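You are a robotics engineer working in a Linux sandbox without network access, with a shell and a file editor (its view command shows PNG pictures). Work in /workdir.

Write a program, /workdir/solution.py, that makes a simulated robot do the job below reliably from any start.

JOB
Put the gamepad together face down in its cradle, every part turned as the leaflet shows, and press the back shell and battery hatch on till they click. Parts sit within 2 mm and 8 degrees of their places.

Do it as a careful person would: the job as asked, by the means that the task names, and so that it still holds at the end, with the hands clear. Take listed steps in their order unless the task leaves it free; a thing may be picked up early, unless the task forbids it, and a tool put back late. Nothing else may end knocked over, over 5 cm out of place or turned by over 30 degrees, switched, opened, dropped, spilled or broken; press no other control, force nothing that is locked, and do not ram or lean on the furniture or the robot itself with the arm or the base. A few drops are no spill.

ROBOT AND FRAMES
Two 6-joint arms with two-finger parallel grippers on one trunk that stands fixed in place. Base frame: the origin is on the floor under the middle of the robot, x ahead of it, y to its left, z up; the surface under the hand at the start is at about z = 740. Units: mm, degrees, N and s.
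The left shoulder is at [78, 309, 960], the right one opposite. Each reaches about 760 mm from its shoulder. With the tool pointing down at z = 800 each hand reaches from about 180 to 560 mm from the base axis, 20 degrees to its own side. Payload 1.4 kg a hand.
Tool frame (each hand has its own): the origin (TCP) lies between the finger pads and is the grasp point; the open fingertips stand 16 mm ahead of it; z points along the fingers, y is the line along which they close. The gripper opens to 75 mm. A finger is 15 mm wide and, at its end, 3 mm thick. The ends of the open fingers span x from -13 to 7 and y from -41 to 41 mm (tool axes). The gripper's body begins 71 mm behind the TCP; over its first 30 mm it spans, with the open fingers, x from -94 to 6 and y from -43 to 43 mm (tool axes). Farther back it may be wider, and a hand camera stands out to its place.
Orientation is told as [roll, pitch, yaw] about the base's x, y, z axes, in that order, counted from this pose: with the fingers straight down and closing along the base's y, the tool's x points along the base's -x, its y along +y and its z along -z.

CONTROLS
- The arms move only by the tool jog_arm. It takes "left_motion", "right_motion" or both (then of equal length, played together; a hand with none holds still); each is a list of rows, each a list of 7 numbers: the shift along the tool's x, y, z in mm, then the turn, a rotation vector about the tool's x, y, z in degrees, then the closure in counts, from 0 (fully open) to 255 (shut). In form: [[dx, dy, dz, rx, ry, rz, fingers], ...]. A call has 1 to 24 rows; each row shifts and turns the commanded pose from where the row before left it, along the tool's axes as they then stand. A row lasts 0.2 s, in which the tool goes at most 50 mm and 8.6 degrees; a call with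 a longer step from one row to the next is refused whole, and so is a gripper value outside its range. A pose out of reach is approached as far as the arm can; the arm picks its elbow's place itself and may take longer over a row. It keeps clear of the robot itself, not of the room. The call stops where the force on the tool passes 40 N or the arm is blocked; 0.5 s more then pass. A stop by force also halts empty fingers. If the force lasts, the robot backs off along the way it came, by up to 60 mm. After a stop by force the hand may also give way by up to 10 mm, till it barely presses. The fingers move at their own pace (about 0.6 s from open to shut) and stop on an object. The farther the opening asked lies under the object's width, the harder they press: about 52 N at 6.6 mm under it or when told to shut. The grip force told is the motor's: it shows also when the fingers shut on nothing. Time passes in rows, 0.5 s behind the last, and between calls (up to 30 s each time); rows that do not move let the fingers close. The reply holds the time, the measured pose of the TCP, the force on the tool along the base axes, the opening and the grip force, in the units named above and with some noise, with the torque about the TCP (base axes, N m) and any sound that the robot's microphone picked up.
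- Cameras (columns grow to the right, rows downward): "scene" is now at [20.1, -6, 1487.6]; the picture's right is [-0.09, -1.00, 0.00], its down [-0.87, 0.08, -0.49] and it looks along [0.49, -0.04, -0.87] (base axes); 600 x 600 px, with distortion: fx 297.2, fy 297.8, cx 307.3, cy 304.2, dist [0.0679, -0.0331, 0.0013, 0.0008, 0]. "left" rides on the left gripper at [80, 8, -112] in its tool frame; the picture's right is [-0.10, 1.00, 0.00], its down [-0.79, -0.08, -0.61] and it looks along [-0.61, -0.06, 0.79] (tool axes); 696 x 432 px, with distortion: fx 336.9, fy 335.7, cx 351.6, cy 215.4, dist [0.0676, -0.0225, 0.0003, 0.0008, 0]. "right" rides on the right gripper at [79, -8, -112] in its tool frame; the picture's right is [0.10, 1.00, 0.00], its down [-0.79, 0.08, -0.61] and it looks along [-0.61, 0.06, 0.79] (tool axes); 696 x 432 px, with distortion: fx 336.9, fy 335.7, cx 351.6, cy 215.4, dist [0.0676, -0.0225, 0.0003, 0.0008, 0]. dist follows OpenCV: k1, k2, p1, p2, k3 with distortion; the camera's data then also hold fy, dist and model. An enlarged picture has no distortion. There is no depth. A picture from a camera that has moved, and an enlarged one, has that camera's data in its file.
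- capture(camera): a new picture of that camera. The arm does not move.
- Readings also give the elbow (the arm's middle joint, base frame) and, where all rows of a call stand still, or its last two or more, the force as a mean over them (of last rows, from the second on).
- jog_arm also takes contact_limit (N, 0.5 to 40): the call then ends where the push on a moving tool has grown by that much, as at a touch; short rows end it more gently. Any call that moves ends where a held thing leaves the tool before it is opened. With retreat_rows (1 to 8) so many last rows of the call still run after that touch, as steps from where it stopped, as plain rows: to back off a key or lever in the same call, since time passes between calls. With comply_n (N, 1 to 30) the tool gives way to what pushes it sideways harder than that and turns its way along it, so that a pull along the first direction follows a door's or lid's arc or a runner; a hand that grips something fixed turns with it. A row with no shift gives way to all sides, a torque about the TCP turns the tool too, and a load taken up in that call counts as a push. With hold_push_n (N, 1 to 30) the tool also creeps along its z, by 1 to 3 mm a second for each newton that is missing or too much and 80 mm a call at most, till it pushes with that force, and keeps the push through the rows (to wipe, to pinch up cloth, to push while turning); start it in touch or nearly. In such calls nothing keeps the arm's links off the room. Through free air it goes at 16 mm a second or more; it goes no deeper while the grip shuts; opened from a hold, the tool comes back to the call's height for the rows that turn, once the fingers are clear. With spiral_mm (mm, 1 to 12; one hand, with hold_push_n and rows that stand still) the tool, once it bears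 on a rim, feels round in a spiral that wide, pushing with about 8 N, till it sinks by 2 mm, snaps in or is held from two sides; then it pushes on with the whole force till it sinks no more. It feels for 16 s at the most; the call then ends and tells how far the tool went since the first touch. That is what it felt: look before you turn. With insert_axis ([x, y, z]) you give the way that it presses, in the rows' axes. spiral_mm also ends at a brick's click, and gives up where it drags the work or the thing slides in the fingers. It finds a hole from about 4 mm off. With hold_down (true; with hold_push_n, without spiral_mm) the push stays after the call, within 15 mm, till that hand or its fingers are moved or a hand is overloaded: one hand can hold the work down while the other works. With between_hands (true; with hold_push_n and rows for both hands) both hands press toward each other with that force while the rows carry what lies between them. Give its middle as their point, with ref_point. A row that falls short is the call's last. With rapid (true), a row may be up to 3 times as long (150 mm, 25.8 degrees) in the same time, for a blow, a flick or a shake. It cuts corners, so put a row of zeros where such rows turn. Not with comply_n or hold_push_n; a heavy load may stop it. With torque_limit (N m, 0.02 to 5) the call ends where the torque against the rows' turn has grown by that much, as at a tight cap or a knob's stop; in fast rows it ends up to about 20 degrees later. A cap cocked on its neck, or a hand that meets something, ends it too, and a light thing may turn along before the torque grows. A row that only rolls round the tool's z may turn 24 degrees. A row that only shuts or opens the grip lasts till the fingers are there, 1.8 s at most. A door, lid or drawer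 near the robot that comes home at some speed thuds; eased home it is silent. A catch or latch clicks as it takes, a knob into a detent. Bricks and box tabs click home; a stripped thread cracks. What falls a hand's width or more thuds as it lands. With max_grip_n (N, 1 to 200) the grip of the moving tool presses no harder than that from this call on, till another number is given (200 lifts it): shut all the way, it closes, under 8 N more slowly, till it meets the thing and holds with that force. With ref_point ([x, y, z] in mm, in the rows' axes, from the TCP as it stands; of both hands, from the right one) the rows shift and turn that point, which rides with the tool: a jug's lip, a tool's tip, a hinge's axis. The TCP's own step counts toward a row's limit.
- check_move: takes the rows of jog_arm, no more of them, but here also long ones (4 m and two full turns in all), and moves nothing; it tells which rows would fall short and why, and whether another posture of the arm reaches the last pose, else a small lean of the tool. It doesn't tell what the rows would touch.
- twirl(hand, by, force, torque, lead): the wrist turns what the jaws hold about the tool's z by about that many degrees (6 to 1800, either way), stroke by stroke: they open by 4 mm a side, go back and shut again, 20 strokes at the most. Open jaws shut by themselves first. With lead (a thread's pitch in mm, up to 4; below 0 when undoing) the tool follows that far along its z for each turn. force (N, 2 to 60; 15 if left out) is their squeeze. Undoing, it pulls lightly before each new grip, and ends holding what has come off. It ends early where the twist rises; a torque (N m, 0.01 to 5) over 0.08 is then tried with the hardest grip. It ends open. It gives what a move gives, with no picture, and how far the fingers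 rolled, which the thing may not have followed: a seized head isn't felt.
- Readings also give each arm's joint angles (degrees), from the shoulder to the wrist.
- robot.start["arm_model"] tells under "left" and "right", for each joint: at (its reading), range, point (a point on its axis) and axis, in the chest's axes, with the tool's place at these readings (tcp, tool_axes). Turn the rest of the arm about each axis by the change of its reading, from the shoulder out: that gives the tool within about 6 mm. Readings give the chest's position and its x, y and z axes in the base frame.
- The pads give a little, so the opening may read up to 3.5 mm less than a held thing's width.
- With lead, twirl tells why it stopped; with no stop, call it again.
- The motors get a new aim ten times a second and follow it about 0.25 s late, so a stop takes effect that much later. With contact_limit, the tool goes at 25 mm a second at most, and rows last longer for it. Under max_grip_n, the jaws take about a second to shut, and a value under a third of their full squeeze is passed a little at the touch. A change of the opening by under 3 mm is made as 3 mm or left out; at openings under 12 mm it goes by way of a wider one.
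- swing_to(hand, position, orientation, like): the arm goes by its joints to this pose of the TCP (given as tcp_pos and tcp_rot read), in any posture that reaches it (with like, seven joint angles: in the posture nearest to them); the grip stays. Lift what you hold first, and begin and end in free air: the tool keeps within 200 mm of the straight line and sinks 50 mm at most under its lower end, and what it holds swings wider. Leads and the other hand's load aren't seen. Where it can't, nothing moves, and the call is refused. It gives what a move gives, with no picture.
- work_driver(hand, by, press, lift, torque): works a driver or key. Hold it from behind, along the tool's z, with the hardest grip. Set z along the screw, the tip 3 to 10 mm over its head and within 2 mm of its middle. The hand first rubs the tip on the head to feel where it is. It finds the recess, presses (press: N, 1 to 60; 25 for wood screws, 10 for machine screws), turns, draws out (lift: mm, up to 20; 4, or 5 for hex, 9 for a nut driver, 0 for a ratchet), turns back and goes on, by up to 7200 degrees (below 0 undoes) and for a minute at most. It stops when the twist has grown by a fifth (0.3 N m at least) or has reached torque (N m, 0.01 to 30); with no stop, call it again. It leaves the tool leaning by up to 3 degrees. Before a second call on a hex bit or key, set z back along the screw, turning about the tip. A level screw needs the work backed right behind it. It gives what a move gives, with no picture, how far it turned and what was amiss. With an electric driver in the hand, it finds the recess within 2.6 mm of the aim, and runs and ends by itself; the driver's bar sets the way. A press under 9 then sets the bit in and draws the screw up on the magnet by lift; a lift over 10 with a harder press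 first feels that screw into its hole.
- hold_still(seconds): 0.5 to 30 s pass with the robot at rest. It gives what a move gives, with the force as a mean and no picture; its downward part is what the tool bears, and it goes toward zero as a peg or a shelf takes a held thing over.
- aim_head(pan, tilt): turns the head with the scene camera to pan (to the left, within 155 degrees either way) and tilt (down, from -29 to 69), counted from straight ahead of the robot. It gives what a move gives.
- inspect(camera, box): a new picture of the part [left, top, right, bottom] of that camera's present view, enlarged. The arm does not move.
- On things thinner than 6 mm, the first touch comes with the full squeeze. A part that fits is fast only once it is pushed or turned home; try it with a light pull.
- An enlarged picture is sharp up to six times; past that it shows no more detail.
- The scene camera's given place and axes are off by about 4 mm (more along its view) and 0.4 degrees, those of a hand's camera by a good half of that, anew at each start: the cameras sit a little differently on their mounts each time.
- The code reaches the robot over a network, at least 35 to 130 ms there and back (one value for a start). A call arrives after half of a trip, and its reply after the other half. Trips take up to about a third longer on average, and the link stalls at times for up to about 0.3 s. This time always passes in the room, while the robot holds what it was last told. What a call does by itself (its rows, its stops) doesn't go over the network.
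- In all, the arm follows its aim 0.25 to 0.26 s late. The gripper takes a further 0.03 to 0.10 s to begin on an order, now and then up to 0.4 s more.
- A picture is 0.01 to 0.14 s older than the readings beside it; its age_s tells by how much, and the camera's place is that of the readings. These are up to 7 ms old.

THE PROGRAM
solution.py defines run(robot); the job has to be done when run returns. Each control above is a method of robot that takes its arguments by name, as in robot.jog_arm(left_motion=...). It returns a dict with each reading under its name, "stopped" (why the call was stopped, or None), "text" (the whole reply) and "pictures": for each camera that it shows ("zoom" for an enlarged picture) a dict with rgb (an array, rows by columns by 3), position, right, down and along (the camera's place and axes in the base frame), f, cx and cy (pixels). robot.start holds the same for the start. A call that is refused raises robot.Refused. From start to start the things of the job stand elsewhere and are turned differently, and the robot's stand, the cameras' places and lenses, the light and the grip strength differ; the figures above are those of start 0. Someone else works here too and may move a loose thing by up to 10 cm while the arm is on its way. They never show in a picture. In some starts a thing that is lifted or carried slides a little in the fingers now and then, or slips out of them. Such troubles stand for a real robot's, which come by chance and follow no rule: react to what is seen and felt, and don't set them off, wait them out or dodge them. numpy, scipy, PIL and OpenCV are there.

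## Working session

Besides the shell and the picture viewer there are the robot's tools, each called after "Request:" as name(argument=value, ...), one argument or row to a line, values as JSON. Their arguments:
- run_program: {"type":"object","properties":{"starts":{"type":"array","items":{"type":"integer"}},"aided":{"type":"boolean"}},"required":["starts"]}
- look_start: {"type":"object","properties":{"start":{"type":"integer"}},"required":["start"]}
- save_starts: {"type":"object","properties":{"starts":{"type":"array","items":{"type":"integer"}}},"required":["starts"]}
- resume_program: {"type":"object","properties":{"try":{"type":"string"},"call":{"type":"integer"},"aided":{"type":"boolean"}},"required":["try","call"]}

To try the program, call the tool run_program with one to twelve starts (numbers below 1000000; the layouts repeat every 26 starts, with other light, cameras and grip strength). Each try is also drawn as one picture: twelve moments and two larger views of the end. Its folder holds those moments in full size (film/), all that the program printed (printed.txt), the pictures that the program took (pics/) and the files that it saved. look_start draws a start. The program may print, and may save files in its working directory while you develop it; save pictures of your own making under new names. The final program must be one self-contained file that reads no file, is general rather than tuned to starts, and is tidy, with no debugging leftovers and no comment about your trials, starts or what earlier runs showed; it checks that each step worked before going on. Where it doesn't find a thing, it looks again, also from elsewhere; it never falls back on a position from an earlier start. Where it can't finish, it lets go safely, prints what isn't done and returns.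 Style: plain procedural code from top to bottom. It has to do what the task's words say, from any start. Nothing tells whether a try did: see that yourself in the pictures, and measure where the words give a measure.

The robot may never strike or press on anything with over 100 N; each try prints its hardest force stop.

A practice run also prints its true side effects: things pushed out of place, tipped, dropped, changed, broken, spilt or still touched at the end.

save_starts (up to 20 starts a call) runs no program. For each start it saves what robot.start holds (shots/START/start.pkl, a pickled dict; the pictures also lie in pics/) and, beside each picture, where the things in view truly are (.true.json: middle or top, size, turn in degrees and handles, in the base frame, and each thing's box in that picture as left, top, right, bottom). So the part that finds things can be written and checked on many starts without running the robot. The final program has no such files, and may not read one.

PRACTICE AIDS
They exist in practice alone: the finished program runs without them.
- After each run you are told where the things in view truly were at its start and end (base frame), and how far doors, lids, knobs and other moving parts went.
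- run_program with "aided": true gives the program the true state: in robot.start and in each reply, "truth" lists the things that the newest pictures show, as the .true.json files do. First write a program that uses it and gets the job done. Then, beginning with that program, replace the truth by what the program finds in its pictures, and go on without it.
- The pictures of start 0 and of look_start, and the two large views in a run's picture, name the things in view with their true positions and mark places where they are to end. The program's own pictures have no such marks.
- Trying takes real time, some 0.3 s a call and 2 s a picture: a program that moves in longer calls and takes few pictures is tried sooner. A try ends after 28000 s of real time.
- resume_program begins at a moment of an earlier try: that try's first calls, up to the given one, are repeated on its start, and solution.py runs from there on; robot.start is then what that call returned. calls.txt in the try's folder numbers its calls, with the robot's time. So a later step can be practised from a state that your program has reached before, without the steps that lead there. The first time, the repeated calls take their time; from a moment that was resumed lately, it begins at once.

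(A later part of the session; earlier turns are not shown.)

```bash
cd /workdir; sed -n 1300,1660p solution.py; echo ......; tail -50 solution.py
```

```text
    model, scale = kind['model'], pixels_per_mm(view, poses[0][:3, 3])
    factor = reduction(model, scale)
    small, tilt_doubt = reduced(view, factor), min(scale / 2, 6)
    prior = belief(doubt, doubt, doubt, tilt_doubt, tilt_doubt, 20)

    def judged(results, view, *reaches):
        results = [judge(kind, T, view, prior, others, *reaches) for _, T in results]
        return ranked((score * usualness(kind, T), T) for score, T in results)

    def best_of(poses, reach, count):
        rests = {}
        for start in poses:
            T, votes = slide(model, start, small, reach, others, 1 + (scale / factor > 1.7))
            sight = T[:3, 3] - view['pose'][:3, 3]
            T = at(*sight * (start[2, 3] - T[2, 3]) / min(sight[2], -0.3 * norm(sight))) @ T
            rests.setdefault((*T[2, :3].round(), T[2, 3] // 5), []).append((votes * usualness(kind, T), T))
        slid = [(votes * (0.3 + colour_match(kind, T, small, others)), T)
                for rest in rests.values() for votes, T in ranked(rest)[:4]]
        return judged(ranked(slid)[:count], small)

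    results = best_of(poses, reach, 6)
    if results[0][0] > 0.2:
        leans = np.vstack([level(circle(0, 0, 14, 6), 0), level(circle(0, 0, 28, 6), 0), [(0, 0, 6), (0, 0, -6)]])
        results += best_of([shifted(T, np.r_[0, 0, 0, lean]) for _, T in results[:2] for lean in leans], 3, 3)
    return judged(ranked(results)[:3], view, (2 * factor + 1, factor + 2, 2.5)[factor == 1:])[0]


def silhouettes(view, bodies):
    mask = np.zeros(view['rgb'].shape[:2], np.uint8)
    for model, T in bodies:
        for piece in model['solids']:
            corners = np.int32(project(view, carry(T, piece['points'])).clip(-3000, 3000))
            cv2.fillConvexPoly(mask, cv2.convexHull(corners), 1)
    return mask


def coverage(model, T, view):
    """How well a model accounts for the picture's edges within its outline (0 to 1)."""
    near = np.zeros(view['rgb'].shape[:2], np.uint8)
    columns, rows = np.int32(project(view, carry(T, edge_points(model, T, view, gap=1.5, most=2000)[0]))).T
    near[rows, columns] = 1
    near, edges = widened(near, int(0.35 * pixels_per_mm(view, T[:3, 3])) + 2), (norm(edge_map(view, 1)) - 0.15).clip(0)
    return np.sqrt((edges * near).sum() / max((edges * (near | silhouettes(view, [(model, T)]))).sum(), 1e-6))


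def evenly_lit(view, kind, known):
    """A picture with the broad shadows on the mat and the table taken out, for a part much smaller than they."""
    if kind['model']['radius'] > 20:
        return view
    red, green, _ = np.moveaxis(smooth(view) * STATION['gain', view['camera']], 2, 0)
    light = green / np.where(green > 1.15 * red, COLOURS['mat'][1], COLOURS['white'][1])
    light = np.maximum(light, silhouettes(view, known))
    light = cv2.medianBlur(np.uint8(100 * light.clip(0.3, 1)), 2 * int(30 * ground_scale(view)) + 1)
    plain = {key: view[key] for key in ('camera', 'pose', 'f', 'size', 'centre', 'blockers')}
    return dict(plain, rgb=view['rgb'] * np.float32(100 / light[..., None]))


def ground_scale(view):
    """Pixels per mm on the mat in the middle of a picture."""
    return pixels_per_mm(view, on_level(view, view['size'] / 2, MAT)[0])


def candidates(kind, views, known):
    """Places where the pictures show a new patch of a part's colour and size, the likeliest first."""
    found, radius = [], min(kind['model']['radius'], 40)
    for view in views:
        small = reduced(view, 2)
        scale, new = ground_scale(small), 1 - widened(silhouettes(small, known + view['blockers']), 2)
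        like = likeness(view['camera'], smooth(small), COLOURS[kind['colour']]) * new
        inner, outer = (cv2.GaussianBlur(like, (0, 0), k * radius * scale) for k in (0.35, 1.1))
        edges = edge_map(small, 1) * new[..., None]
        edges = cv2.GaussianBlur(np.dstack([edges, norm(edges)]), (0, 0), 0.6 * radius * scale)
        response = (inner - 0.5 * outer) * np.minimum((edges[..., 2] - norm(edges[..., :2])) * radius * scale / 1.5, 1)
        peaks = (response == widened(response, int(radius * scale))) & (response > 0.01)
        pixels = np.argwhere(peaks)[:, ::-1]
        if len(pixels):
            around = np.vstack([(0, 0), circle(0, 0, (1.15 * kind['model']['radius'] + 3) * scale, 10)])
            blurred = cv2.GaussianBlur(smooth(small), (0, 0), 0.15 * radius * scale)
            colours = np.log(sample(blurred, pixels[:, None] + around) + 12)
            standing_out = np.sort(norm(colours[:, 1:] - colours[:, :1]), axis=1)[:, 2]
            found += zip(response[peaks] * np.clip(standing_out / 0.2, 0.2, 1), on_level(small, pixels, MAT + 10))
    places = []
    for _, point in ranked(found):
        x, y, _ = carry(inv(STATION['cradle']), point)
        if -205 < x < 262 and -440 < y < 345 and all(norm(point - other) > radius for other in places):
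            places.append(point)
    return places


def overlap(heights, kind, T):
    """The share of a part that lies over what is marked on a map."""
    return np.mean(height_at(heights, carry(T, kind['skin'])) > 0)


def credit(name, T, in_cradle):
    """How far to believe in a loose part at a pose: not where a placed one is, and in the cradle only if it
    may have fallen there."""
    kind = KINDS[name]
    for other in PLACED:
        nearest = 10 if other['name'] == name else 5 * (kind['model']['radius'] < 20)
        if norm(T[:3, 3] - (STATION['shell'] @ other['pose'])[:3, 3]) < nearest:
            return 0
    return 1 if in_cradle else 1 - overlap(STATION['cradle area'], kind, T) ** 2


def missing(name, parts=()):
    """How many more parts of a kind are needed than there are in place or in a list."""
    return sum(step == name for step, _ in STEPS) - sum(part['name'] == name for part in [*PLACED, *parts])


def work_place():
    """Points all over the mat and the table round it."""
    return carry(STATION['cradle'], level(list(itertools.product((-80, 140), (240, 40, -160, -340))), 0))


def head_views(robot):
    for hand in SIDE:
        park(robot, hand)
    return [snap(robot, 'scene', point) for point in work_place()]


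def survey(robot, views, names, in_cradle=False):
    """Find the loose parts of these kinds anew in pictures of the work place."""
    LOOSE[:] = [part for part in LOOSE if part['name'] not in names]
    claimed, seen = STATION['fixed'] * (STATION['fixed'] > PLATE + 20), []
    for part in LOOSE:
        stamp(claimed, part['kind']['model']['solids'], part['pose'])
    known = [(part['kind']['model'], part['pose']) for part in LOOSE] + [(TRUNK, at())]
    known += [(gripper(75), tool_pose(hand)) for hand in SIDE] * (views[0]['camera'] == 'scene')
    known += [(CRADLE, STATION['cradle'])] * (not in_cradle)
    for name in [name for name in KINDS if name in names]:
        kind, radius = KINDS[name], KINDS[name]['model']['radius']
        known += [(kind['model'], STATION['shell'] @ part['pose']) for part in PLACED if part['name'] == name]
        sure, tiles = 0.56 if radius < 30 else 0.43, [evenly_lit(view, kind, known) for view in views]
        mistaken = [place for other, place in MISTAKEN if other == name]
        for point in candidates(kind, tiles, known)[:12 + len(mistaken)]:
            if missing(name, LOOSE + [part for part in seen if part['score'] > sure]) <= 0:
                break
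            view = min(tiles, key=lambda v: abs(project(v, point) / v['size'] - 0.5).max())
            room = (view['size'] / 2 - abs(project(view, point) - view['size'] / 2)).min() / pixels_per_mm(view, point)
            if view['camera'] == 'scene' and (radius > 50 or room < 1.2 * radius):
                view = evenly_lit(snap(robot, 'scene', point, 1.6 * radius), kind, known)
            poses = [lying(kind, R, view, point) for R in kind['lies']]
            score, T = recognise(kind, view, poses, min(radius * 0.7, 14) + radius ** 2 / 130, 2)
            T = lying(kind, T[:3, :3], view, T[:3, 3])
            score *= credit(name, T, in_cradle) * 0.6 ** sum(norm(T[:3, 3] - place) < radius for place in mistaken)
            apart = [norm(T[:3, 3] - part['pose'][:3, 3]) > radius / 2 for part in seen]
            if all(far or part['score'] <= score for part, far in zip(seen, apart)):
                seen = [part for part, far in zip(seen, apart) if far or part['name'] != name]
                seen.append(dict(name=name, kind=kind, pose=T, score=score, eye=view['pose'][:3, 3],
                                 handled=False, misses=0))
        known += [(kind['model'], part['pose']) for part in seen if part['name'] == name and part['score'] > sure]
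    for part in sorted(seen, key=lambda p: -p['score']):
        free = 1 - overlap(claimed, part['kind'], part['pose'])
        if missing(part['name'], LOOSE) > 0 and part['score'] * free > 0.2:
            LOOSE.append(part)
            stamp(claimed, part['kind']['model']['solids'], part['pose'])


# ---------------------------------------------------------------- choosing grasps

HOVER, REGRASP = 30, 5
STAGING_AREAS = np.array([(390, 230), (370, 0), (390, -230)])
# A part may be put down leaning, to settle by itself.
TILTS = np.array([0, 5, -5, 10, -10, 15, -15, 20, -20, 30, -30, 45, -45, 60, -60])
TILT_COSTS = 0.3 * abs(TILTS) + 0.006 * TILTS ** 2


def clearance_maps(heights):
    return heights, widened(heights, 2), widened(heights, 6)


def gap_for(width, spare):
    return np.clip(width + spare, 13, 75)


def slant(tools):
    """The angle between the vertical and the camera's sight of the fingertips."""
    return np.degrees(np.arccos(np.clip(-tools[..., 2, :3] @ SIGHT, -1, 1)))


def effort(hand, tools, openings, slack, drop, maps):
    """How unwelcome each tool pose is, and how far it must rise to clear its surroundings. It may rise by
    `slack` along the part, and by `drop` more if the part is let go that much early."""
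    size, tools = tools.shape[:-2], tools.reshape(-1, 4, 4)
    openings, slack = (np.broadcast_to(values, size).ravel() for values in (openings, slack))
    costs, lifts = np.full(len(tools), np.inf), np.zeros(len(tools))
    k = np.nonzero(tools[:, 2, 2] < -0.55)[0]
    q = joints_for(hand, tools[k])
    room = np.minimum(leeway(q), leeway(joints_for(hand, raised(tools[k], HOVER + 4))))
    k, strain = k[room > 3], 5 * np.exp(-room[room > 3] / 10) + ((70 - q[room > 3, 2]).clip(0) / 20) ** 2
    lift = lift_needed(maps[2], tools[k], BODY_POINTS, openings[k]) + 3
    k, strain, lift = (values[lift < slack[k] + drop + 2] for values in (k, strain, lift))
    lift = np.maximum(lift_needed(maps[0], tools[k], TIP_POINTS, openings[k]) + 0.6, lift.clip(0))
    crowding = np.clip(lift_needed(maps[1], tools[k], TIP_POINTS, openings[k]) + 0.6 - lift, 0, 5)
    sides = [lift_needed(maps[0], tools[k], TIP_POINTS[TIP_POINTS[:, 3] == side], openings[k] + 4) for side in (1, -1)]
    wedging = np.clip(np.minimum(*sides) - lift, 0, 4)
    lean, excess = np.degrees(np.arccos(np.clip(-tools[k, 2, 2], -1, 1))), lift - slack[k] - drop
    costs[k] = ((lean / 35) ** 2 + (slant(tools[k]) / 50) ** 2 + strain + 0.25 * crowding + wedging + 0.12 * lift +
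                0.2 * (lift - slack[k]).clip(0) + np.where(excess > 2, np.inf, 3 * excess.clip(0)))
    lifts[k] = np.minimum(lift, slack[k] + drop + 0.7)
    for T in (T for other, T in TRIED if other == hand):
        costs += 4 * (norm(tools[:, :3, 3] - T[:3, 3]) < 20) * ((tools[:, :3, :3] * T[:3, :3]).sum((1, 2)) > 2.85)
    return costs.reshape(size), lifts.reshape(size)


def grasp_effort(hand, kind, poses, spare, drop, maps):
    """`effort` for each grasp of a part at a pose, or at each of several."""
    tools = poses[..., None, :, :] @ kind['grasps']
    return effort(hand, tools, gap_for(kind['width'], spare), kind['slack'], drop, maps)


def held_effort(hand, poses, drop):
    """`effort` for the held part at each of these poses."""
    part = ARMS[hand]['held']
    tools = poses @ inv(part['in_hand'])
    return effort(hand, tools, gap_for(part['width'], 3.5), 0, drop, clearance_maps(obstacle_map()))


def poor_view(tools):
    """The effort that is added where the camera would see the fingertips at a flat angle."""
    return ((slant(tools) - 50).clip(0) / 5) ** 2


def seat_effort(hand, kind, seat, maps):
    """The effort of seating a part that is held with each grasp, turned whichever way is allowed."""
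    costs, lifts = grasp_effort(hand, kind, seat, 3.5, kind['drop'], maps)
    costs += poor_view(seat @ kind['grasps'])
    best = np.take_along_axis(kind['twins'], costs[kind['twins']].argmin(0)[None], 0)[0]
    return costs[best], lifts[best]


def staging_poses(part, heights):
    """For each way a part can lie, free places on the mat near each arm, between them and near the part."""
    kind = part['kind']
    spots = carry(STATION['cradle'], level(np.mgrid[-104:175:10, -335:340:10].reshape(2, -1).T, MAT - PLATE))
    uneven = widened(np.uint8(abs(heights - MAT) > 0.5), 3 if kind['model']['radius'] > 30 else 15)
    spots, poses = spots[height_at(uneven, spots) == 0], []
    for R in kind['lies']:
        skin = kind['skin'] @ R.T
        free = spots[height_at(uneven, spots[:, None] + skin[::1 if kind['model']['radius'] > 30 else 8]).max(1) == 0]
        if len(free):
            nearest = {norm(free[:, :2] - area).argmin() for area in [*STAGING_AREAS, part['pose'][:2, 3]]}
            poses += [frame(R, free[k] - [0, 0, skin[:, 2].min()]) for k in nearest]
    if not poses:
        raise Failure('there is no free place on the mat')
    return np.array(poses)


def stopovers(part, seat):
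    """Poses in which a part can be put down to be gripped anew, the effort from each of them to its seat,
    and for each hand and grasp the least effort by way of them."""
    kind, maps = part['kind'], clearance_maps(obstacle_map(part, False))
    poses = staging_poses(part, maps[0])
    direct = {hand: seat_effort(hand, kind, seat, maps)[0] for hand in SIDE}
    takes, puts = {}, {}
    for hand in SIDE:
        costs = grasp_effort(hand, kind, poses, 6, 0, maps)[0]
        takes[hand] = functools.reduce(np.minimum, (costs[:, twin] for twin in kind['twins']))
        leaning = [np.roll(takes[hand].reshape(len(poses), -1, 72), tilt // 5, 2) for tilt in TILTS]
        puts[hand] = (np.stack(leaning, -1) + TILT_COSTS).min(-1).reshape(len(poses), -1)
    onward = direct
    for _ in range(3):
        rests = REGRASP + np.min([(takes[hand] + kind['cost'] + onward[hand]).min(1) for hand in SIDE], 0)
        detour = {hand: (puts[hand] + rests[:, None]).min(0) for hand in SIDE}
        onward = {hand: np.minimum(direct[hand], detour[hand]) for hand in SIDE}
    return poses, rests, detour


def plan(part, seat, inertia):
    """The best way to pick a part up: the hand, the tool's pose, the part's width there, and the effort of
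    seating it then (None if it has to be gripped anew first). `inertia` favours the arms' present postures."""
    kind, options = part['kind'], []
    here, there = clearance_maps(obstacle_map(part)), clearance_maps(obstacle_map(part, False))
    tools, picks = part['pose'] @ kind['grasps'], {}
    for hand in SIDE:
        roomy, tight = (grasp_effort(hand, kind, part['pose'], spare, 0, here) for spare in (6, 3.5))
        costs, lifts = np.where(roomy[0] < tight[0] + 4, roomy, (tight[0] + 4, tight[1]))
        way = np.nan_to_num(abs(joints_for(hand, tools) - ARMS[hand]['q']).max(1))
        picks[hand] = costs + kind['cost'] + inertia * np.tanh(way / 40), lifts
        onward, higher = seat_effort(hand, kind, seat, there)
        options.append((picks[hand][0] + onward, np.maximum(lifts, np.minimum(higher, kind['slack'])), hand, True))
    if min(option[0].min() for option in options) > REGRASP + 4 + inertia:
        detour = stopovers(part, seat)[2]
        options += [(picks[hand][0] + detour[hand], picks[hand][1], hand, False) for hand in SIDE]
    costs, lifts, hand, direct = min(options, key=lambda option: option[0].min())
    k = costs.argmin()
    if np.isinf(costs[k]):
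        part['misses'] += 1
        raise Failure(f'no grasp reaches the {part["name"]}')
    return hand, raised(tools[k], lifts[k]), kind['width'][k], costs[k] - picks[hand][0][k] if direct else None


# ---------------------------------------------------------------- moving about

def clearance(hand, tools, heights):
    """How far the hand, with what it holds, would have to rise to be over the map."""
    arm, points = ARMS[hand], [BODY_POINTS, TIP_POINTS[::9]]
    if arm['held']:
        points.append(np.insert(carry(arm['held']['in_hand'], arm['held']['kind']['skin'][::3]), 3, 0, axis=1))
    return lift_needed(heights, tools, np.vstack(points), arm['opening'])


def overhead(hand, T, heights):
    """Joint angles from a pose straight up till it is over the map, as far as the arm reaches."""
    lift = max(clearance(hand, T, heights)[0], 0)
    steps = [h for h in (6, *range(16, 200, 16)) if h < lift + 8] if lift else []
    poses = itertools.takewhile(lambda P: leeway(joints_for(hand, P)) > 1, (raised(T, h) for h in steps))
    return [exact_joints(hand, P) for P in poses]


def travel(robot, hand, goal, target=None):
    """Rise clear of everything, cross over and come straight down to a pose."""
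    arm, heights = ARMS[hand], widened(obstacle_map(target), 20) + 10
    up = [arm['q']] + overhead(hand, tool_pose(hand), heights)
    down = overhead(hand, goal, heights)[::-1] + [exact_joints(hand, goal)]
    way = norm(offset(forward(hand, up[-1]), forward(hand, down[0]))[:3])
    across = up[-1] + (down[0] - up[-1]) * easing(max(way / 30, abs(up[-1] - down[0]).max() / 5.2))
    lifts = np.zeros(len(across))
    for _ in range(35):
        poses = [corrected(hand, q, arm['correction']) for q in across - np.outer(lifts, SHOULDER)]
        low = clearance(hand, poses, heights) > 3
        if not low.any():
            break
        lifts += low
    across[:, 1] -= np.minimum(np.maximum.accumulate(lifts), np.maximum.accumulate(lifts[::-1])[::-1])
    follow(robot, hand, up[1:] + list(across) + down, learn=True)


def park(robot, hand):
    """Take a hand up and out to its side, clear of the other hand and of the head camera's view."""
    if abs(PARKED[hand] - ARMS[hand]['q']).max() > 5:
        travel(robot, hand, corrected(hand, PARKED[hand], ARMS[hand]['correction']))


def visit(robot, hand, goal, target=None):
    """Travel with the other hand out of the way."""
    park(robot, 'left' if hand == 'right' else 'right')
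    travel(robot, hand, goal, target)


# ---------------------------------------------------------------- looking at parts with a hand's camera

def surroundings(part=None):
    """The models and poses of everything that may hide a part."""
    bodies = [(FIXTURES, STATION['cradle']), (SHELL, STATION['shell'])]
    bodies += [(other['kind']['model'], STATION['shell'] @ other['pose']) for other in PLACED]
    return bodies + [(other['kind']['model'], other['pose']) for other in LOOSE if other is not part]


def forget(part):
    LOOSE[:] = [other for other in LOOSE if other is not part]


def give_up_on(part):
    MISTAKEN.append((part['name'], part['pose'][:3, 3]))
    if part['handled']:
        LOST.add(part['name'])
    forget(part)


......
    raise Failure('the parts do not stay in their places')


# ---------------------------------------------------------------- the job

def prepare(robot):
    """Find the front shell and calibrate both arms on it. If that fails, look again from another side."""
    for pan in (20, -20, 0):
        try:
            for hand in SIDE:
                swing(robot, hand, PARKED[hand])
            find_shell(robot)
            for hand in SIDE:
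                calibrate(robot, hand)
                swing(robot, hand, PARKED[hand])
            return
        except Failure:
            turn_head(robot, pan)
    raise Failure('the front shell was not seen clearly enough')


def withdraw(robot):
    """Lay down whatever is still held, on the mat or else straight below, and take the hands away."""
    for hand in holding():
        try:
            put_down(robot, hand, STATION['shell'] @ dict(STEPS)[ARMS[hand]['held']['name']])
        except Failure:
            recover(robot)
    for hand in holding():
        with contextlib.suppress(Failure):
            glide(robot, hand, [raised(tool_pose(hand), clearance(hand, tool_pose(hand), obstacle_map())[0] + 1)], 5)
            let_go(robot, hand, ARMS[hand]['held'])
    for hand in SIDE if 'fixed' in STATION else []:
        with contextlib.suppress(Failure):
            park(robot, hand)


def run(robot):
    for record in (ARMS, SOUNDS, STATION, LOOSE, PLACED, MISTAKEN, LOST, TRIED):
        record.clear()
    start_arms(robot)
    start_cameras(robot)
    try:
        prepare(robot)
        survey(robot, head_views(robot), KINDS)
        for layer in LAYERS:
            fit_layer(robot, layer)
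    except (Failure, robot.Refused) as trouble:
        print(f'Stopped: {trouble}. Not fitted: {", ".join(name for name, _ in pending(STEPS))}.')
    withdraw(robot)
```

```bash
cd /workdir; cp -r src src_043; cp solution.py dev/clean_043.py; md5sum solution.py
```

```text
c54d9d4e01fc5517c8f86ab38e8ed28a  solution.py
```

Request:
run_program(
  starts=[45,46,47,48,52,53,54,55,56,57,58,59],
)

```text
start 45: the program ran to its end; ended at 1463 s after 823 calls; force stops 0; side effects: none; picture: runs/043_start45/film.png
truly, at the start (base frame, mm): pad button middle [316.0, 75.0, 757.0], turned -51.0 degrees; pad button middle [373.0, 205.0, 757.0], turned -77.0 degrees; pad button middle [494.0, -195.0, 757.0], turned 30.0 degrees; home button middle [490.0, -228.0, 757.0], turned 11.0 degrees; pad button middle [544.0, 203.0, 757.0], turned -15.0 degrees; menu button middle [311.0, -68.0, 757.0], turned 152.0 degrees; large contact pad middle [500.0, 145.0, 759.0], turned -82.0 degrees; shoulder button middle [436.0, 31.0, 756.0], turned -53.0 degrees; rumble motor middle [333.0, -309.0, 758.0], turned 63.0 degrees; menu button middle [401.0, 215.0, 757.0], turned 42.0 degrees; large contact pad middle [500.0, 75.0, 759.0], turned -102.0 degrees; shoulder button middle [509.0, 192.0, 756.0], turned -18.0 degrees; rumble motor middle [364.0, -394.0, 758.0], turned 132.0 degrees; direction pad middle [419.0, 138.0, 757.0], turned 97.0 degrees; small contact pad middle [565.0, 115.0, 759.0], turned -98.0 degrees; gamepad circuit board middle [550.0, -115.0, 760.0], turned -86.0 degrees
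truly, at the end (base frame, mm): pad button middle [422.0, -20.0, 759.0], turned 175.0 degrees; pad button middle [422.0, -46.0, 759.0], turned -14.0 degrees; large contact pad middle [423.0, -124.0, 768.0], turned 1.0 degrees; shoulder button middle [452.0, -37.0, 765.0], turned -89.0 degrees; menu button middle [417.0, -90.0, 759.0], turned -88.0 degrees; large contact pad middle [422.0, -32.0, 768.0], turned -89.0 degrees; direction pad middle [424.0, -125.0, 759.0], turned 91.0 degrees; gamepad circuit board middle [419.0, -80.0, 774.0], turned -89.0 degrees; gamepad back shell middle [402.0, -79.0, 779.0], turned -89.0 degrees; battery hatch middle [420.0, -79.0, 790.0], turned -89.0 degrees; green small plug middle [552.0, 453.0, 749.0], turned 90.0 degrees; purple small plug middle [553.0, 377.0, 749.0], turned 90.0 degrees; red flat plug middle [561.0, 415.0, 749.0], turned 90.0 degrees; gamepad front shell middle [402.0, -79.0, 767.0], turned -89.0 degrees; blue flat plug middle [563.0, 339.0, 749.0], turned 90.0 degrees; yellow small plug middle [556.0, 301.0, 749.0], turned 90.0 degrees

start 46: the program ran to its end; ended at 1723 s after 936 calls; force stops 0; side effects: none; picture: runs/043_start46/film.png
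truly, at the start (base frame, mm): pad button middle [619.0, 245.0, 747.0], turned -152.0 degrees; pad button middle [297.0, 78.0, 746.0], turned 78.0 degrees; pad button middle [526.0, 122.0, 757.0], turned 127.0 degrees; home button middle [582.0, 75.0, 757.0], turned 161.0 degrees; pad button middle [489.0, 73.0, 757.0], turned -12.0 degrees; menu button middle [602.0, 136.0, 757.0], turned 179.0 degrees; large contact pad middle [500.0, 245.0, 759.0], turned -82.0 degrees; shoulder button middle [481.0, 1.0, 756.0], turned -51.0 degrees; rumble motor middle [327.0, -150.0, 758.0], turned -7.0 degrees; menu button middle [553.0, 84.0, 757.0], turned -122.0 degrees; large contact pad middle [500.0, 175.0, 759.0], turned -102.0 degrees; shoulder button middle [568.0, 276.0, 756.0], turned 112.0 degrees; rumble motor middle [395.0, -305.0, 758.0], turned -13.0 degrees; direction pad middle [427.0, 315.0, 757.0], turned -104.0 degrees; small contact pad middle [565.0, 215.0, 759.0], turned -98.0 degrees; gamepad circuit board middle [550.0, -15.0, 760.0], turned -86.0 degrees
truly, at the end (base frame, mm): pad button middle [423.0, 54.0, 759.0], turned 49.0 degrees; pad button middle [409.0, 66.0, 759.0], turned -53.0 degrees; home button middle [432.0, 21.0, 759.0], turned 94.0 degrees; pad button middle [436.0, 67.0, 759.0], turned 0.0 degrees; shoulder button middle [453.0, 63.0, 765.0], turned -89.0 degrees; menu button middle [417.0, 32.0, 759.0], turned -89.0 degrees; large contact pad middle [422.0, 67.0, 768.0], turned 1.0 degrees; gamepad circuit board middle [419.0, 21.0, 774.0], turned -89.0 degrees; gamepad back shell middle [403.0, 21.0, 779.0], turned -89.0 degrees; battery hatch middle [421.0, 21.0, 790.0], turned -89.0 degrees; purple small plug middle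 [553.0, 477.0, 749.0], turned 90.0 degrees; yellow small plug middle [556.0, 401.0, 749.0], turned 90.0 degrees; blue flat plug middle [564.0, 439.0, 749.0], turned 90.0 degrees; red flat plug middle [562.0, 515.0, 749.0], turned 90.0 degrees; green small plug middle [552.0, 553.0, 749.0], turned 90.0 degrees

start 47: the program ran to its end; ended at 1771 s after 931 calls; force stops 0; side effects: none; picture: runs/043_start47/film.png
truly, at the start (base frame, mm): pad button middle [247.0, 153.0, 747.0], turned 151.0 degrees; pad button middle [301.0, 281.0, 756.0], turned 174.0 degrees; pad button middle [491.0, 142.0, 757.0], turned 75.0 degrees; home button middle [434.0, 62.0, 757.0], turned 29.0 degrees; pad button middle [355.0, -49.0, 756.0], turned 10.0 degrees; menu button middle [567.0, 258.0, 747.0], turned -178.0 degrees; large contact pad middle [450.0, 295.0, 759.0], turned -82.0 degrees; shoulder button middle [542.0, 211.0, 756.0], turned 18.0 degrees; rumble motor middle [572.0, 16.0, 749.0], turned 126.0 degrees; menu button middle [427.0, 147.0, 757.0], turned 92.0 degrees; large contact pad middle [450.0, 225.0, 759.0], turned -102.0 degrees; shoulder button middle [513.0, 322.0, 756.0], turned -13.0 degrees; rumble motor middle [574.0, -40.0, 749.0], turned 150.0 degrees; direction pad middle [353.0, 340.0, 757.0], turned 30.0 degrees; small contact pad middle [515.0, 265.0, 759.0], turned -98.0 degrees; gamepad circuit board middle [500.0, 35.0, 760.0], turned -86.0 degrees
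truly, at the end (base frame, mm): pad button middle [374.0, 128.0, 759.0], turned -156.0 degrees; pad button middle [373.0, 102.0, 759.0], turned 119.0 degrees; pad button middle [360.0, 115.0, 759.0], turned -130.0 degrees; home button middle [382.0, 69.0, 759.0], turned 4.0 degrees; large contact pad middle [372.0, 23.0, 768.0], turned -91.0 degrees; rumble motor middle [327.0, 133.0, 767.0], turned -91.0 degrees; menu button middle [367.0, 80.0, 759.0], turned 88.0 degrees; large contact pad middle [373.0, 115.0, 768.0], turned -1.0 degrees; shoulder button middle [402.0, 27.0, 766.0], turned -94.0 degrees; rumble motor middle [325.0, 7.0, 767.0], turned -91.0 degrees; direction pad middle [372.0, 23.0, 759.0], turned -91.0 degrees; gamepad circuit board middle [369.0, 69.0, 774.0], turned -91.0 degrees; gamepad back shell middle [353.0, 70.0, 779.0], turned -91.0 degrees; battery hatch middle [371.0, 69.0, 790.0], turned -91.0 degrees; yellow small plug middle [506.0, 451.0, 749.0], turned 90.0 degrees; purple small plug middle [503.0, 527.0, 749.0], turned 90.0 degrees

start 48: the program ran to its end; ended at 1713 s after 931 calls; force stops 0; side effects: none; picture: runs/043_start48/film.png
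truly, at the start (base frame, mm): pad button middle [361.0, 281.0, 756.0], turned -171.0 degrees; pad button middle [371.0, 340.0, 757.0], turned -63.0 degrees; pad button middle [549.0, 366.0, 757.0], turned 56.0 degrees; home button middle [412.0, 189.0, 758.0], turned -51.0 degrees; pad button middle [508.0, 163.0, 757.0], turned 99.0 degrees; menu button middle [313.0, 171.0, 757.0], turned -65.0 degrees; large contact pad middle [500.0, 295.0, 759.0], turned -82.0 degrees; shoulder button middle [499.0, 132.0, 756.0], turned -24.0 degrees; rumble motor middle [424.0, -261.0, 758.0], turned 112.0 degrees; menu button middle [454.0, 362.0, 757.0], turned -15.0 degrees; large contact pad middle [500.0, 225.0, 759.0], turned -102.0 degrees; shoulder button middle [578.0, 319.0, 756.0], turned 54.0 degrees; rumble motor middle [354.0, -260.0, 758.0], turned 152.0 degrees; direction pad middle [407.0, 282.0, 757.0], turned 75.0 degrees; small contact pad middle [565.0, 265.0, 759.0], turned -98.0 degrees; gamepad circuit board middle [550.0, 35.0, 760.0], turned -86.0 degrees
truly, at the end (base frame, mm): pad button middle [423.0, 129.0, 759.0], turned -16.0 degrees; pad button middle [423.0, 103.0, 759.0], turned -30.0 degrees; pad button middle [410.0, 116.0, 759.0], turned 12.0 degrees; home button middle [431.0, 70.0, 759.0], turned -6.0 degrees; pad button middle [436.0, 116.0, 759.0], turned 84.0 degrees; menu button middle [416.0, 81.0, 759.0], turned -90.0 degrees; large contact pad middle [423.0, 24.0, 768.0], turned 0.0 degrees; shoulder button middle [453.0, 111.0, 765.0], turned -90.0 degrees; menu button middle [416.0, 60.0, 759.0], turned -90.0 degrees; large contact pad middle [423.0, 116.0, 768.0], turned -179.0 degrees; shoulder button middle [453.0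, 29.0, 765.0], turned -90.0 degrees; direction pad middle [422.0, 24.0, 759.0], turned 90.0 degrees; gamepad circuit board middle [419.0, 70.0, 774.0], turned -90.0 degrees; penlight cell middle [430.0, 70.0, 788.0], turned -91.0 degrees; gamepad back shell middle [403.0, 70.0, 779.0], turned -90.0 degrees; battery hatch middle [421.0, 70.0, 790.0], turned 90.0 degrees

start 52: the program ran to its end; ended at 50 s after 27 calls; force stops 0; side effects: none; picture: runs/043_start52/film.png
truly, at the start (base frame, mm): pad button middle [373.0, 71.0, 757.0], turned -142.0 degrees; pad button middle [369.0, 248.0, 757.0], turned 126.0 degrees; pad button middle [615.0, 226.0, 757.0], turned 110.0 degrees; home button middle [534.0, -22.0, 757.0], turned 7.0 degrees; pad button middle [505.0, 213.0, 757.0], turned -84.0 degrees; large contact pad middle [550.0, 195.0, 759.0], turned -82.0 degrees; shoulder button middle [637.0, 255.0, 756.0], turned -3.0 degrees; rumble motor middle [397.0, -166.0, 758.0], turned -80.0 degrees; menu button middle [434.0, 247.0, 757.0], turned 6.0 degrees; large contact pad middle [550.0, 125.0, 759.0], turned -102.0 degrees; shoulder button middle [603.0, 87.0, 756.0], turned 79.0 degrees; rumble motor middle [377.0, -230.0, 758.0], turned -138.0 degrees; direction pad middle [510.0, 254.0, 757.0], turned 42.0 degrees; small contact pad middle [615.0, 165.0, 759.0], turned -98.0 degrees; gamepad circuit board middle [600.0, -65.0, 760.0], turned -86.0 degrees; penlight cell middle [444.0, -201.0, 760.0], turned 96.0 degrees
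truly, at the end (base frame, mm): pad button middle [373.0, 71.0, 757.0], turned -142.0 degrees; pad button middle [369.0, 248.0, 757.0], turned 126.0 degrees; home button middle [534.0, -22.0, 757.0], turned 7.0 degrees; menu button middle [679.0, 91.0, 747.0], turned 84.0 degrees; large contact pad middle [550.0, 195.0, 759.0], turned -82.0 degrees; shoulder button middle [637.0, 255.0, 756.0], turned -3.0 degrees; rumble motor middle [397.0, -166.0, 758.0], turned -80.0 degrees; menu button middle [434.0, 247.0, 757.0], turned 6.0 degrees; large contact pad middle [550.0, 125.0, 759.0], turned -102.0 degrees; shoulder button middle [603.0, 87.0, 756.0], turned 79.0 degrees; rumble motor middle [377.0, -230.0, 758.0], turned -138.0 degrees; direction pad middle [510.0, 254.0, 757.0], turned 42.0 degrees; small contact pad middle [615.0, 165.0, 759.0], turned -98.0 degrees; gamepad circuit board middle [600.0, -65.0, 760.0], turned -86.0 degrees; penlight cell middle [444.0, -201.0, 760.0], turned 96.0 degrees; penlight cell middle [539.0, -167.0, 757.0], turned -120.0 degrees
Stopped: no such method. Not fitted: yellow button, green button, red button, purple button, menu button, menu button, white button, direction pad, shoulder button, shoulder button, large pad, large pad, small pad, motor, motor, circuit board, back shell, cell, cell, hatch.

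start 53: the program ran to its end; ended at 1681 s after 922 calls; force stops 0; side effects: none; picture: runs/043_start53/film.png
truly, at the start (base frame, mm): pad button middle [246.0, 115.0, 747.0], turned -178.0 degrees; pad button middle [399.0, 84.0, 757.0], turned -153.0 degrees; home button middle [354.0, 84.0, 757.0], turned 43.0 degrees; pad button middle [429.0, 12.0, 757.0], turned -105.0 degrees; menu button middle [246.0, 181.0, 747.0], turned 64.0 degrees; large contact pad middle [450.0, 195.0, 759.0], turned -82.0 degrees; shoulder button middle [383.0, 243.0, 756.0], turned 55.0 degrees; rumble motor middle [582.0, -113.0, 748.0], turned -54.0 degrees; menu button middle [414.0, 251.0, 757.0], turned -81.0 degrees; large contact pad middle [450.0, 125.0, 759.0], turned -102.0 degrees; shoulder button middle [484.0, 248.0, 756.0], turned 164.0 degrees; rumble motor middle [302.0, -333.0, 758.0], turned 6.0 degrees; direction pad middle [437.0, 49.0, 757.0], turned 89.0 degrees; small contact pad middle [515.0, 165.0, 759.0], turned -98.0 degrees; gamepad circuit board middle [500.0, -65.0, 760.0], turned -86.0 degrees; penlight cell middle [344.0, -163.0, 760.0], turned 12.0 degrees
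truly, at the end (base frame, mm): pad button middle [373.0, 3.0, 759.0], turned 154.0 degrees; pad button middle [360.0, 16.0, 759.0], turned 141.0 degrees; home button middle [382.0, -30.0, 759.0], turned -13.0 degrees; pad button middle [386.0, 16.0, 759.0], turned 52.0 degrees; menu button middle [367.0, -19.0, 759.0], turned -90.0 degrees; large contact pad middle [373.0, -76.0, 768.0], turned -90.0 degrees; shoulder button middle [403.0, 10.0, 765.0], turned -90.0 degrees; rumble motor middle [326.0, 33.0, 767.0], turned -90.0 degrees; menu button middle [366.0, -41.0, 759.0], turned -90.0 degrees; large contact pad middle [372.0, 16.0, 768.0], turned 0.0 degrees; direction pad middle [373.0, -76.0, 759.0], turned 90.0 degrees; small contact pad middle [375.0, -31.0, 768.0], turned -90.0 degrees; gamepad circuit board middle [369.0, -31.0, 774.0], turned -90.0 degrees; gamepad back shell middle [353.0, -30.0, 779.0], turned -90.0 degrees; battery hatch middle [371.0, -30.0, 790.0], turned 90.0 degrees; purple small plug middle [503.0, 427.0, 749.0], turned 90.0 degrees

start 54: the program ran to its end; ended at 1502 s after 827 calls; force stops 0; side effects: none; picture: runs/043_start54/film.png
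truly, at the start (base frame, mm): pad button middle [243.0, 246.0, 747.0], turned 119.0 degrees; pad button middle [282.0, 138.0, 757.0], turned 91.0 degrees; pad button middle [406.0, 256.0, 757.0], turned -1.0 degrees; home button middle [464.0, 154.0, 757.0], turned 130.0 degrees; pad button middle [430.0, 122.0, 757.0], turned 1.0 degrees; menu button middle [312.0, 352.0, 757.0], turned 51.0 degrees; large contact pad middle [450.0, 295.0, 759.0], turned -82.0 degrees; shoulder button middle [442.0, 27.0, 756.0], turned 80.0 degrees; rumble motor middle [273.0, -152.0, 758.0], turned 5.0 degrees; menu button middle [457.0, 351.0, 757.0], turned -67.0 degrees; large contact pad middle [450.0, 225.0, 759.0], turned -102.0 degrees; shoulder button middle [495.0, 204.0, 756.0], turned 83.0 degrees; rumble motor middle [472.0, -148.0, 758.0], turned 105.0 degrees; direction pad middle [395.0, 338.0, 757.0], turned 22.0 degrees; small contact pad middle [515.0, 265.0, 759.0], turned -98.0 degrees; gamepad circuit board middle [500.0, 35.0, 760.0], turned -86.0 degrees
truly, at the end (base frame, mm): pad button middle [372.0, 128.0, 759.0], turned -11.0 degrees; pad button middle [373.0, 103.0, 759.0], turned 168.0 degrees; pad button middle [359.0, 116.0, 759.0], turned 61.0 degrees; home button middle [382.0, 69.0, 759.0], turned 95.0 degrees; pad button middle [385.0, 116.0, 759.0], turned -3.0 degrees; menu button middle [366.0, 80.0, 759.0], turned -88.0 degrees; shoulder button middle [403.0, 111.0, 765.0], turned -90.0 degrees; menu button middle [366.0, 58.0, 759.0], turned -89.0 degrees; large contact pad middle [372.0, 116.0, 768.0], turned -90.0 degrees; shoulder button middle [403.0, 29.0, 765.0], turned -90.0 degrees; direction pad middle [373.0, 24.0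, 759.0], turned 0.0 degrees; gamepad circuit board middle [369.0, 70.0, 774.0], turned -90.0 degrees; gamepad back shell middle [353.0, 70.0, 779.0], turned -90.0 degrees; battery hatch middle [371.0, 70.0, 790.0], turned 91.0 degrees; yellow small plug middle [506.0, 451.0, 749.0], turned 90.0 degrees; blue flat plug middle [513.0, 489.0, 749.0], turned 90.0 degrees

start 55: the program ran to its end; ended at 1653 s after 889 calls; force stops 0; side effects: none; picture: runs/043_start55/film.png
truly, at the start (base frame, mm): pad button middle [361.0, 226.0, 757.0], turned 25.0 degrees; pad button middle [361.0, -4.0, 757.0], turned 169.0 degrees; home button middle [492.0, 248.0, 757.0], turned -164.0 degrees; pad button middle [457.0, 247.0, 757.0], turned -177.0 degrees; menu button middle [417.0, 246.0, 757.0], turned 93.0 degrees; large contact pad middle [550.0, 195.0, 759.0], turned -82.0 degrees; shoulder button middle [603.0, 96.0, 756.0], turned 111.0 degrees; rumble motor middle [428.0, -333.0, 758.0], turned 30.0 degrees; menu button middle [445.0, 210.0, 759.0], turned -90.0 degrees; large contact pad middle [550.0, 125.0, 759.0], turned -102.0 degrees; shoulder button middle [585.0, 34.0, 756.0], turned -125.0 degrees; rumble motor middle [378.0, -237.0, 758.0], turned 4.0 degrees; direction pad middle [539.0, 266.0, 757.0], turned 4.0 degrees; small contact pad middle [615.0, 165.0, 759.0], turned -98.0 degrees; gamepad circuit board middle [600.0, -65.0, 760.0], turned -86.0 degrees; penlight cell middle [506.0, -169.0, 757.0], turned 64.0 degrees
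truly, at the end (base frame, mm): pad button middle [473.0, 30.0, 759.0], turned 6.0 degrees; menu button middle [467.0, -40.0, 759.0], turned 90.0 degrees; menu button middle [467.0, -18.0, 759.0], turned -90.0 degrees; large contact pad middle [473.0, 16.0, 768.0], turned -90.0 degrees; shoulder button middle [504.0, 11.0, 765.0], turned -90.0 degrees; gamepad circuit board middle [469.0, -30.0, 774.0], turned -90.0 degrees; gamepad back shell middle [453.0, -29.0, 779.0], turned -90.0 degrees; battery hatch middle [471.0, -29.0, 790.0], turned -90.0 degrees; purple small plug middle [603.0, 427.0, 749.0], turned 90.0 degrees; green small plug middle [602.0, 503.0, 749.0], turned 90.0 degrees; red flat plug middle [611.0, 465.0, 749.0], turned 90.0 degrees; yellow small plug middle [606.0, 351.0, 749.0], turned 90.0 degrees; blue flat plug middle [613.0, 389.0, 749.0], turned 90.0 degrees

start 56: the program ran to its end; ended at 1769 s after 975 calls; force stops 0; side effects: none; picture: runs/043_start56/film.png
truly, at the start (base frame, mm): pad button middle [344.0, -67.0, 747.0], turned -74.0 degrees; pad button middle [343.0, 166.0, 747.0], turned 120.0 degrees; pad button middle [537.0, -51.0, 757.0], turned -70.0 degrees; home button middle [618.0, -28.0, 757.0], turned 178.0 degrees; pad button middle [536.0, -15.0, 757.0], turned 106.0 degrees; menu button middle [411.0, 195.0, 757.0], turned 127.0 degrees; large contact pad middle [550.0, 145.0, 759.0], turned -82.0 degrees; shoulder button middle [531.0, 214.0, 756.0], turned -76.0 degrees; rumble motor middle [384.0, -262.0, 758.0], turned 16.0 degrees; menu button middle [623.0, 174.0, 757.0], turned -25.0 degrees; large contact pad middle [550.0, 75.0, 759.0], turned -102.0 degrees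; shoulder button middle [620.0, 62.0, 756.0], turned -157.0 degrees; rumble motor middle [489.0, -301.0, 758.0], turned -165.0 degrees; direction pad middle [577.0, 211.0, 757.0], turned 64.0 degrees; small contact pad middle [615.0, 115.0, 759.0], turned -98.0 degrees; gamepad circuit board middle [600.0, -115.0, 760.0], turned -86.0 degrees
truly, at the end (base frame, mm): pad button middle [473.0, -46.0, 759.0], turned 100.0 degrees; pad button middle [460.0, -33.0, 759.0], turned 4.0 degrees; home button middle [481.0, -80.0, 759.0], turned -38.0 degrees; pad button middle [486.0, -34.0, 759.0], turned -169.0 degrees; menu button middle [467.0, -68.0, 759.0], turned 89.0 degrees; large contact pad middle [472.0, -126.0, 768.0], turned -90.0 degrees; large contact pad middle [473.0, -33.0, 768.0], turned -90.0 degrees; shoulder button middle [503.0, -39.0, 765.0], turned -91.0 degrees; gamepad circuit board middle [468.0, -80.0, 774.0], turned -90.0 degrees; gamepad back shell middle [453.0, -80.0, 779.0], turned -90.0 degrees; battery hatch middle [471.0, -80.0, 790.0], turned -90.0 degrees; gamepad front shell middle [453.0, -80.0, 767.0], turned -90.0 degrees; green small plug middle [602.0, 453.0, 749.0], turned 90.0 degrees; purple small plug middle [603.0, 377.0, 749.0], turned 90.0 degrees; red flat plug middle [612.0, 415.0, 749.0], turned 90.0 degrees

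start 57: the program ran to its end; ended at 1587 s after 884 calls; force stops 0; side effects: none; picture: runs/043_start57/film.png
truly, at the start (base frame, mm): pad button middle [256.0, 361.0, 757.0], turned -3.0 degrees; pad button middle [264.0, 223.0, 757.0], turned 66.0 degrees; home button middle [329.0, 338.0, 756.0], turned 20.0 degrees; pad button middle [517.0, 310.0, 757.0], turned 154.0 degrees; menu button middle [307.0, 364.0, 757.0], turned -154.0 degrees; large contact pad middle [450.0, 295.0, 759.0], turned -82.0 degrees; shoulder button middle [472.0, 132.0, 756.0], turned -12.0 degrees; rumble motor middle [571.0, -129.0, 749.0], turned 59.0 degrees; menu button middle [343.0, 275.0, 757.0], turned -115.0 degrees; large contact pad middle [450.0, 225.0, 759.0], turned -102.0 degrees; shoulder button middle [509.0, 187.0, 756.0], turned 10.0 degrees; rumble motor middle [390.0, -244.0, 758.0], turned -125.0 degrees; direction pad middle [393.0, 305.0, 757.0], turned -75.0 degrees; small contact pad middle [515.0, 265.0, 759.0], turned -98.0 degrees; gamepad circuit board middle [500.0, 35.0, 760.0], turned -86.0 degrees; penlight cell middle [439.0, -32.0, 757.0], turned -114.0 degrees
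truly, at the end (base frame, mm): pad button middle [372.0, 129.0, 759.0], turned -62.0 degrees; pad button middle [372.0, 103.0, 759.0], turned 116.0 degrees; home button middle [382.0, 70.0, 759.0], turned -103.0 degrees; menu button middle [366.0, 59.0, 759.0], turned 90.0 degrees; shoulder button middle [403.0, 111.0, 765.0], turned -89.0 degrees; menu button middle [367.0, 81.0, 759.0], turned 90.0 degrees; large contact pad middle [372.0, 116.0, 768.0], turned 180.0 degrees; shoulder button middle [403.0, 29.0, 766.0], turned -90.0 degrees; direction pad middle [373.0, 24.0, 759.0], turned -180.0 degrees; gamepad circuit board middle [369.0, 70.0, 774.0], turned -90.0 degrees; gamepad back shell middle [353.0, 70.0, 779.0], turned -90.0 degrees; battery hatch middle [371.0, 70.0, 790.0], turned -89.0 degrees; yellow small plug middle [506.0, 451.0, 749.0], turned 90.0 degrees; purple small plug middle [503.0, 527.0, 749.0], turned 90.0 degrees; blue flat plug middle [513.0, 489.0, 749.0], turned 90.0 degrees; red flat plug middle [511.0, 565.0, 749.0], turned 90.0 degrees

start 58: the program ran to its end; ended at 1439 s after 765 calls; force stops 0; side effects: none; picture: runs/043_start58/film.png
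truly, at the start (base frame, mm): pad button middle [328.0, 103.0, 757.0], turned 37.0 degrees; pad button middle [314.0, 317.0, 757.0], turned -128.0 degrees; pad button middle [491.0, 34.0, 757.0], turned -12.0 degrees; home button middle [395.0, 230.0, 757.0], turned -112.0 degrees; pad button middle [480.0, 85.0, 757.0], turned 85.0 degrees; menu button middle [316.0, 249.0, 757.0], turned 58.0 degrees; large contact pad middle [500.0, 245.0, 759.0], turned -82.0 degrees; shoulder button middle [520.0, 95.0, 756.0], turned -68.0 degrees; rumble motor middle [321.0, -100.0, 758.0], turned -171.0 degrees; menu button middle [549.0, 147.0, 757.0], turned 60.0 degrees; large contact pad middle [500.0, 175.0, 759.0], turned -102.0 degrees; shoulder button middle [417.0, 130.0, 756.0], turned 84.0 degrees; rumble motor middle [337.0, -157.0, 758.0], turned -132.0 degrees; direction pad middle [568.0, 306.0, 757.0], turned 63.0 degrees; small contact pad middle [565.0, 215.0, 759.0], turned -98.0 degrees; gamepad circuit board middle [550.0, -15.0, 760.0], turned -86.0 degrees
truly, at the end (base frame, mm): pad button middle [423.0, 78.0, 759.0], turned 64.0 degrees; pad button middle [423.0, 53.0, 759.0], turned -85.0 degrees; pad button middle [410.0, 66.0, 759.0], turned -20.0 degrees; home button middle [432.0, 20.0, 759.0], turned -67.0 degrees; pad button middle [436.0, 66.0, 759.0], turned 18.0 degrees; menu button middle [417.0, 9.0, 759.0], turned -91.0 degrees; large contact pad middle [422.0, -26.0, 768.0], turned -1.0 degrees; shoulder button middle [454.0, 61.0, 765.0], turned -91.0 degrees; menu button middle [417.0, 31.0, 759.0], turned 89.0 degrees; large contact pad middle [424.0, 66.0, 768.0], turned -1.0 degrees; shoulder button middle [453.0, -22.0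, 765.0], turned -91.0 degrees; direction pad middle [422.0, -26.0, 759.0], turned -2.0 degrees; gamepad circuit board middle [419.0, 20.0, 774.0], turned -91.0 degrees; gamepad back shell middle [403.0, 20.0, 779.0], turned -91.0 degrees; battery hatch middle [421.0, 20.0, 790.0], turned -91.0 degrees; purple small plug middle [553.0, 477.0, 749.0], turned 90.0 degrees

start 59: the program ran to its end; ended at 1877 s after 992 calls; force stops 0; side effects: none; picture: runs/043_start59/film.png
truly, at the start (base frame, mm): pad button middle [298.0, 218.0, 746.0], turned 73.0 degrees; pad button middle [416.0, 261.0, 757.0], turned -6.0 degrees; home button middle [561.0, 266.0, 757.0], turned -144.0 degrees; pad button middle [540.0, -48.0, 757.0], turned 139.0 degrees; large contact pad middle [550.0, 195.0, 759.0], turned -82.0 degrees; shoulder button middle [614.0, 220.0, 756.0], turned 116.0 degrees; menu button middle [448.0, 176.0, 757.0], turned 164.0 degrees; large contact pad middle [550.0, 125.0, 759.0], turned -102.0 degrees; shoulder button middle [567.0, 74.0, 756.0], turned -76.0 degrees; direction pad middle [488.0, 239.0, 757.0], turned -153.0 degrees; small contact pad middle [615.0, 165.0, 759.0], turned -98.0 degrees; gamepad circuit board middle [600.0, -65.0, 760.0], turned -86.0 degrees; penlight cell middle [450.0, -180.0, 758.0], turned -90.0 degrees; penlight cell middle [638.0, -186.0, 757.0], turned 43.0 degrees; gamepad back shell middle [595.0, -275.0, 760.0], turned -180.0 degrees; battery hatch middle [383.0, -199.0, 758.0], turned -14.0 degrees
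truly, at the end (base frame, mm): pad button middle [472.0, 29.0, 759.0], turned 10.0 degrees; pad button middle [473.0, 4.0, 759.0], turned 61.0 degrees; home button middle [482.0, -30.0, 759.0], turned -117.0 degrees; pad button middle [486.0, 16.0, 759.0], turned 165.0 degrees; menu button middle [467.0, -19.0, 759.0], turned 90.0 degrees; large contact pad middle [472.0, 17.0, 768.0], turned -90.0 degrees; shoulder button middle [503.0, 11.0, 765.0], turned -89.0 degrees; gamepad circuit board middle [468.0, -30.0, 774.0], turned -89.0 degrees; penlight cell middle [462.0, -29.0, 788.0], turned 90.0 degrees; gamepad back shell middle [453.0, -30.0, 779.0], turned -90.0 degrees; battery hatch middle [471.0, -30.0, 790.0], turned -90.0 degrees; purple small plug middle [603.0, 427.0, 749.0], turned 90.0 degrees; green small plug middle [602.0, 503.0, 749.0], turned 90.0 degrees; red flat plug middle [612.0, 465.0, 749.0], turned 90.0 degrees; yellow small plug middle [606.0, 351.0, 749.0], turned 90.0 degrees; blue flat plug middle [614.0, 389.0, 749.0], turned 90.0 degrees
```

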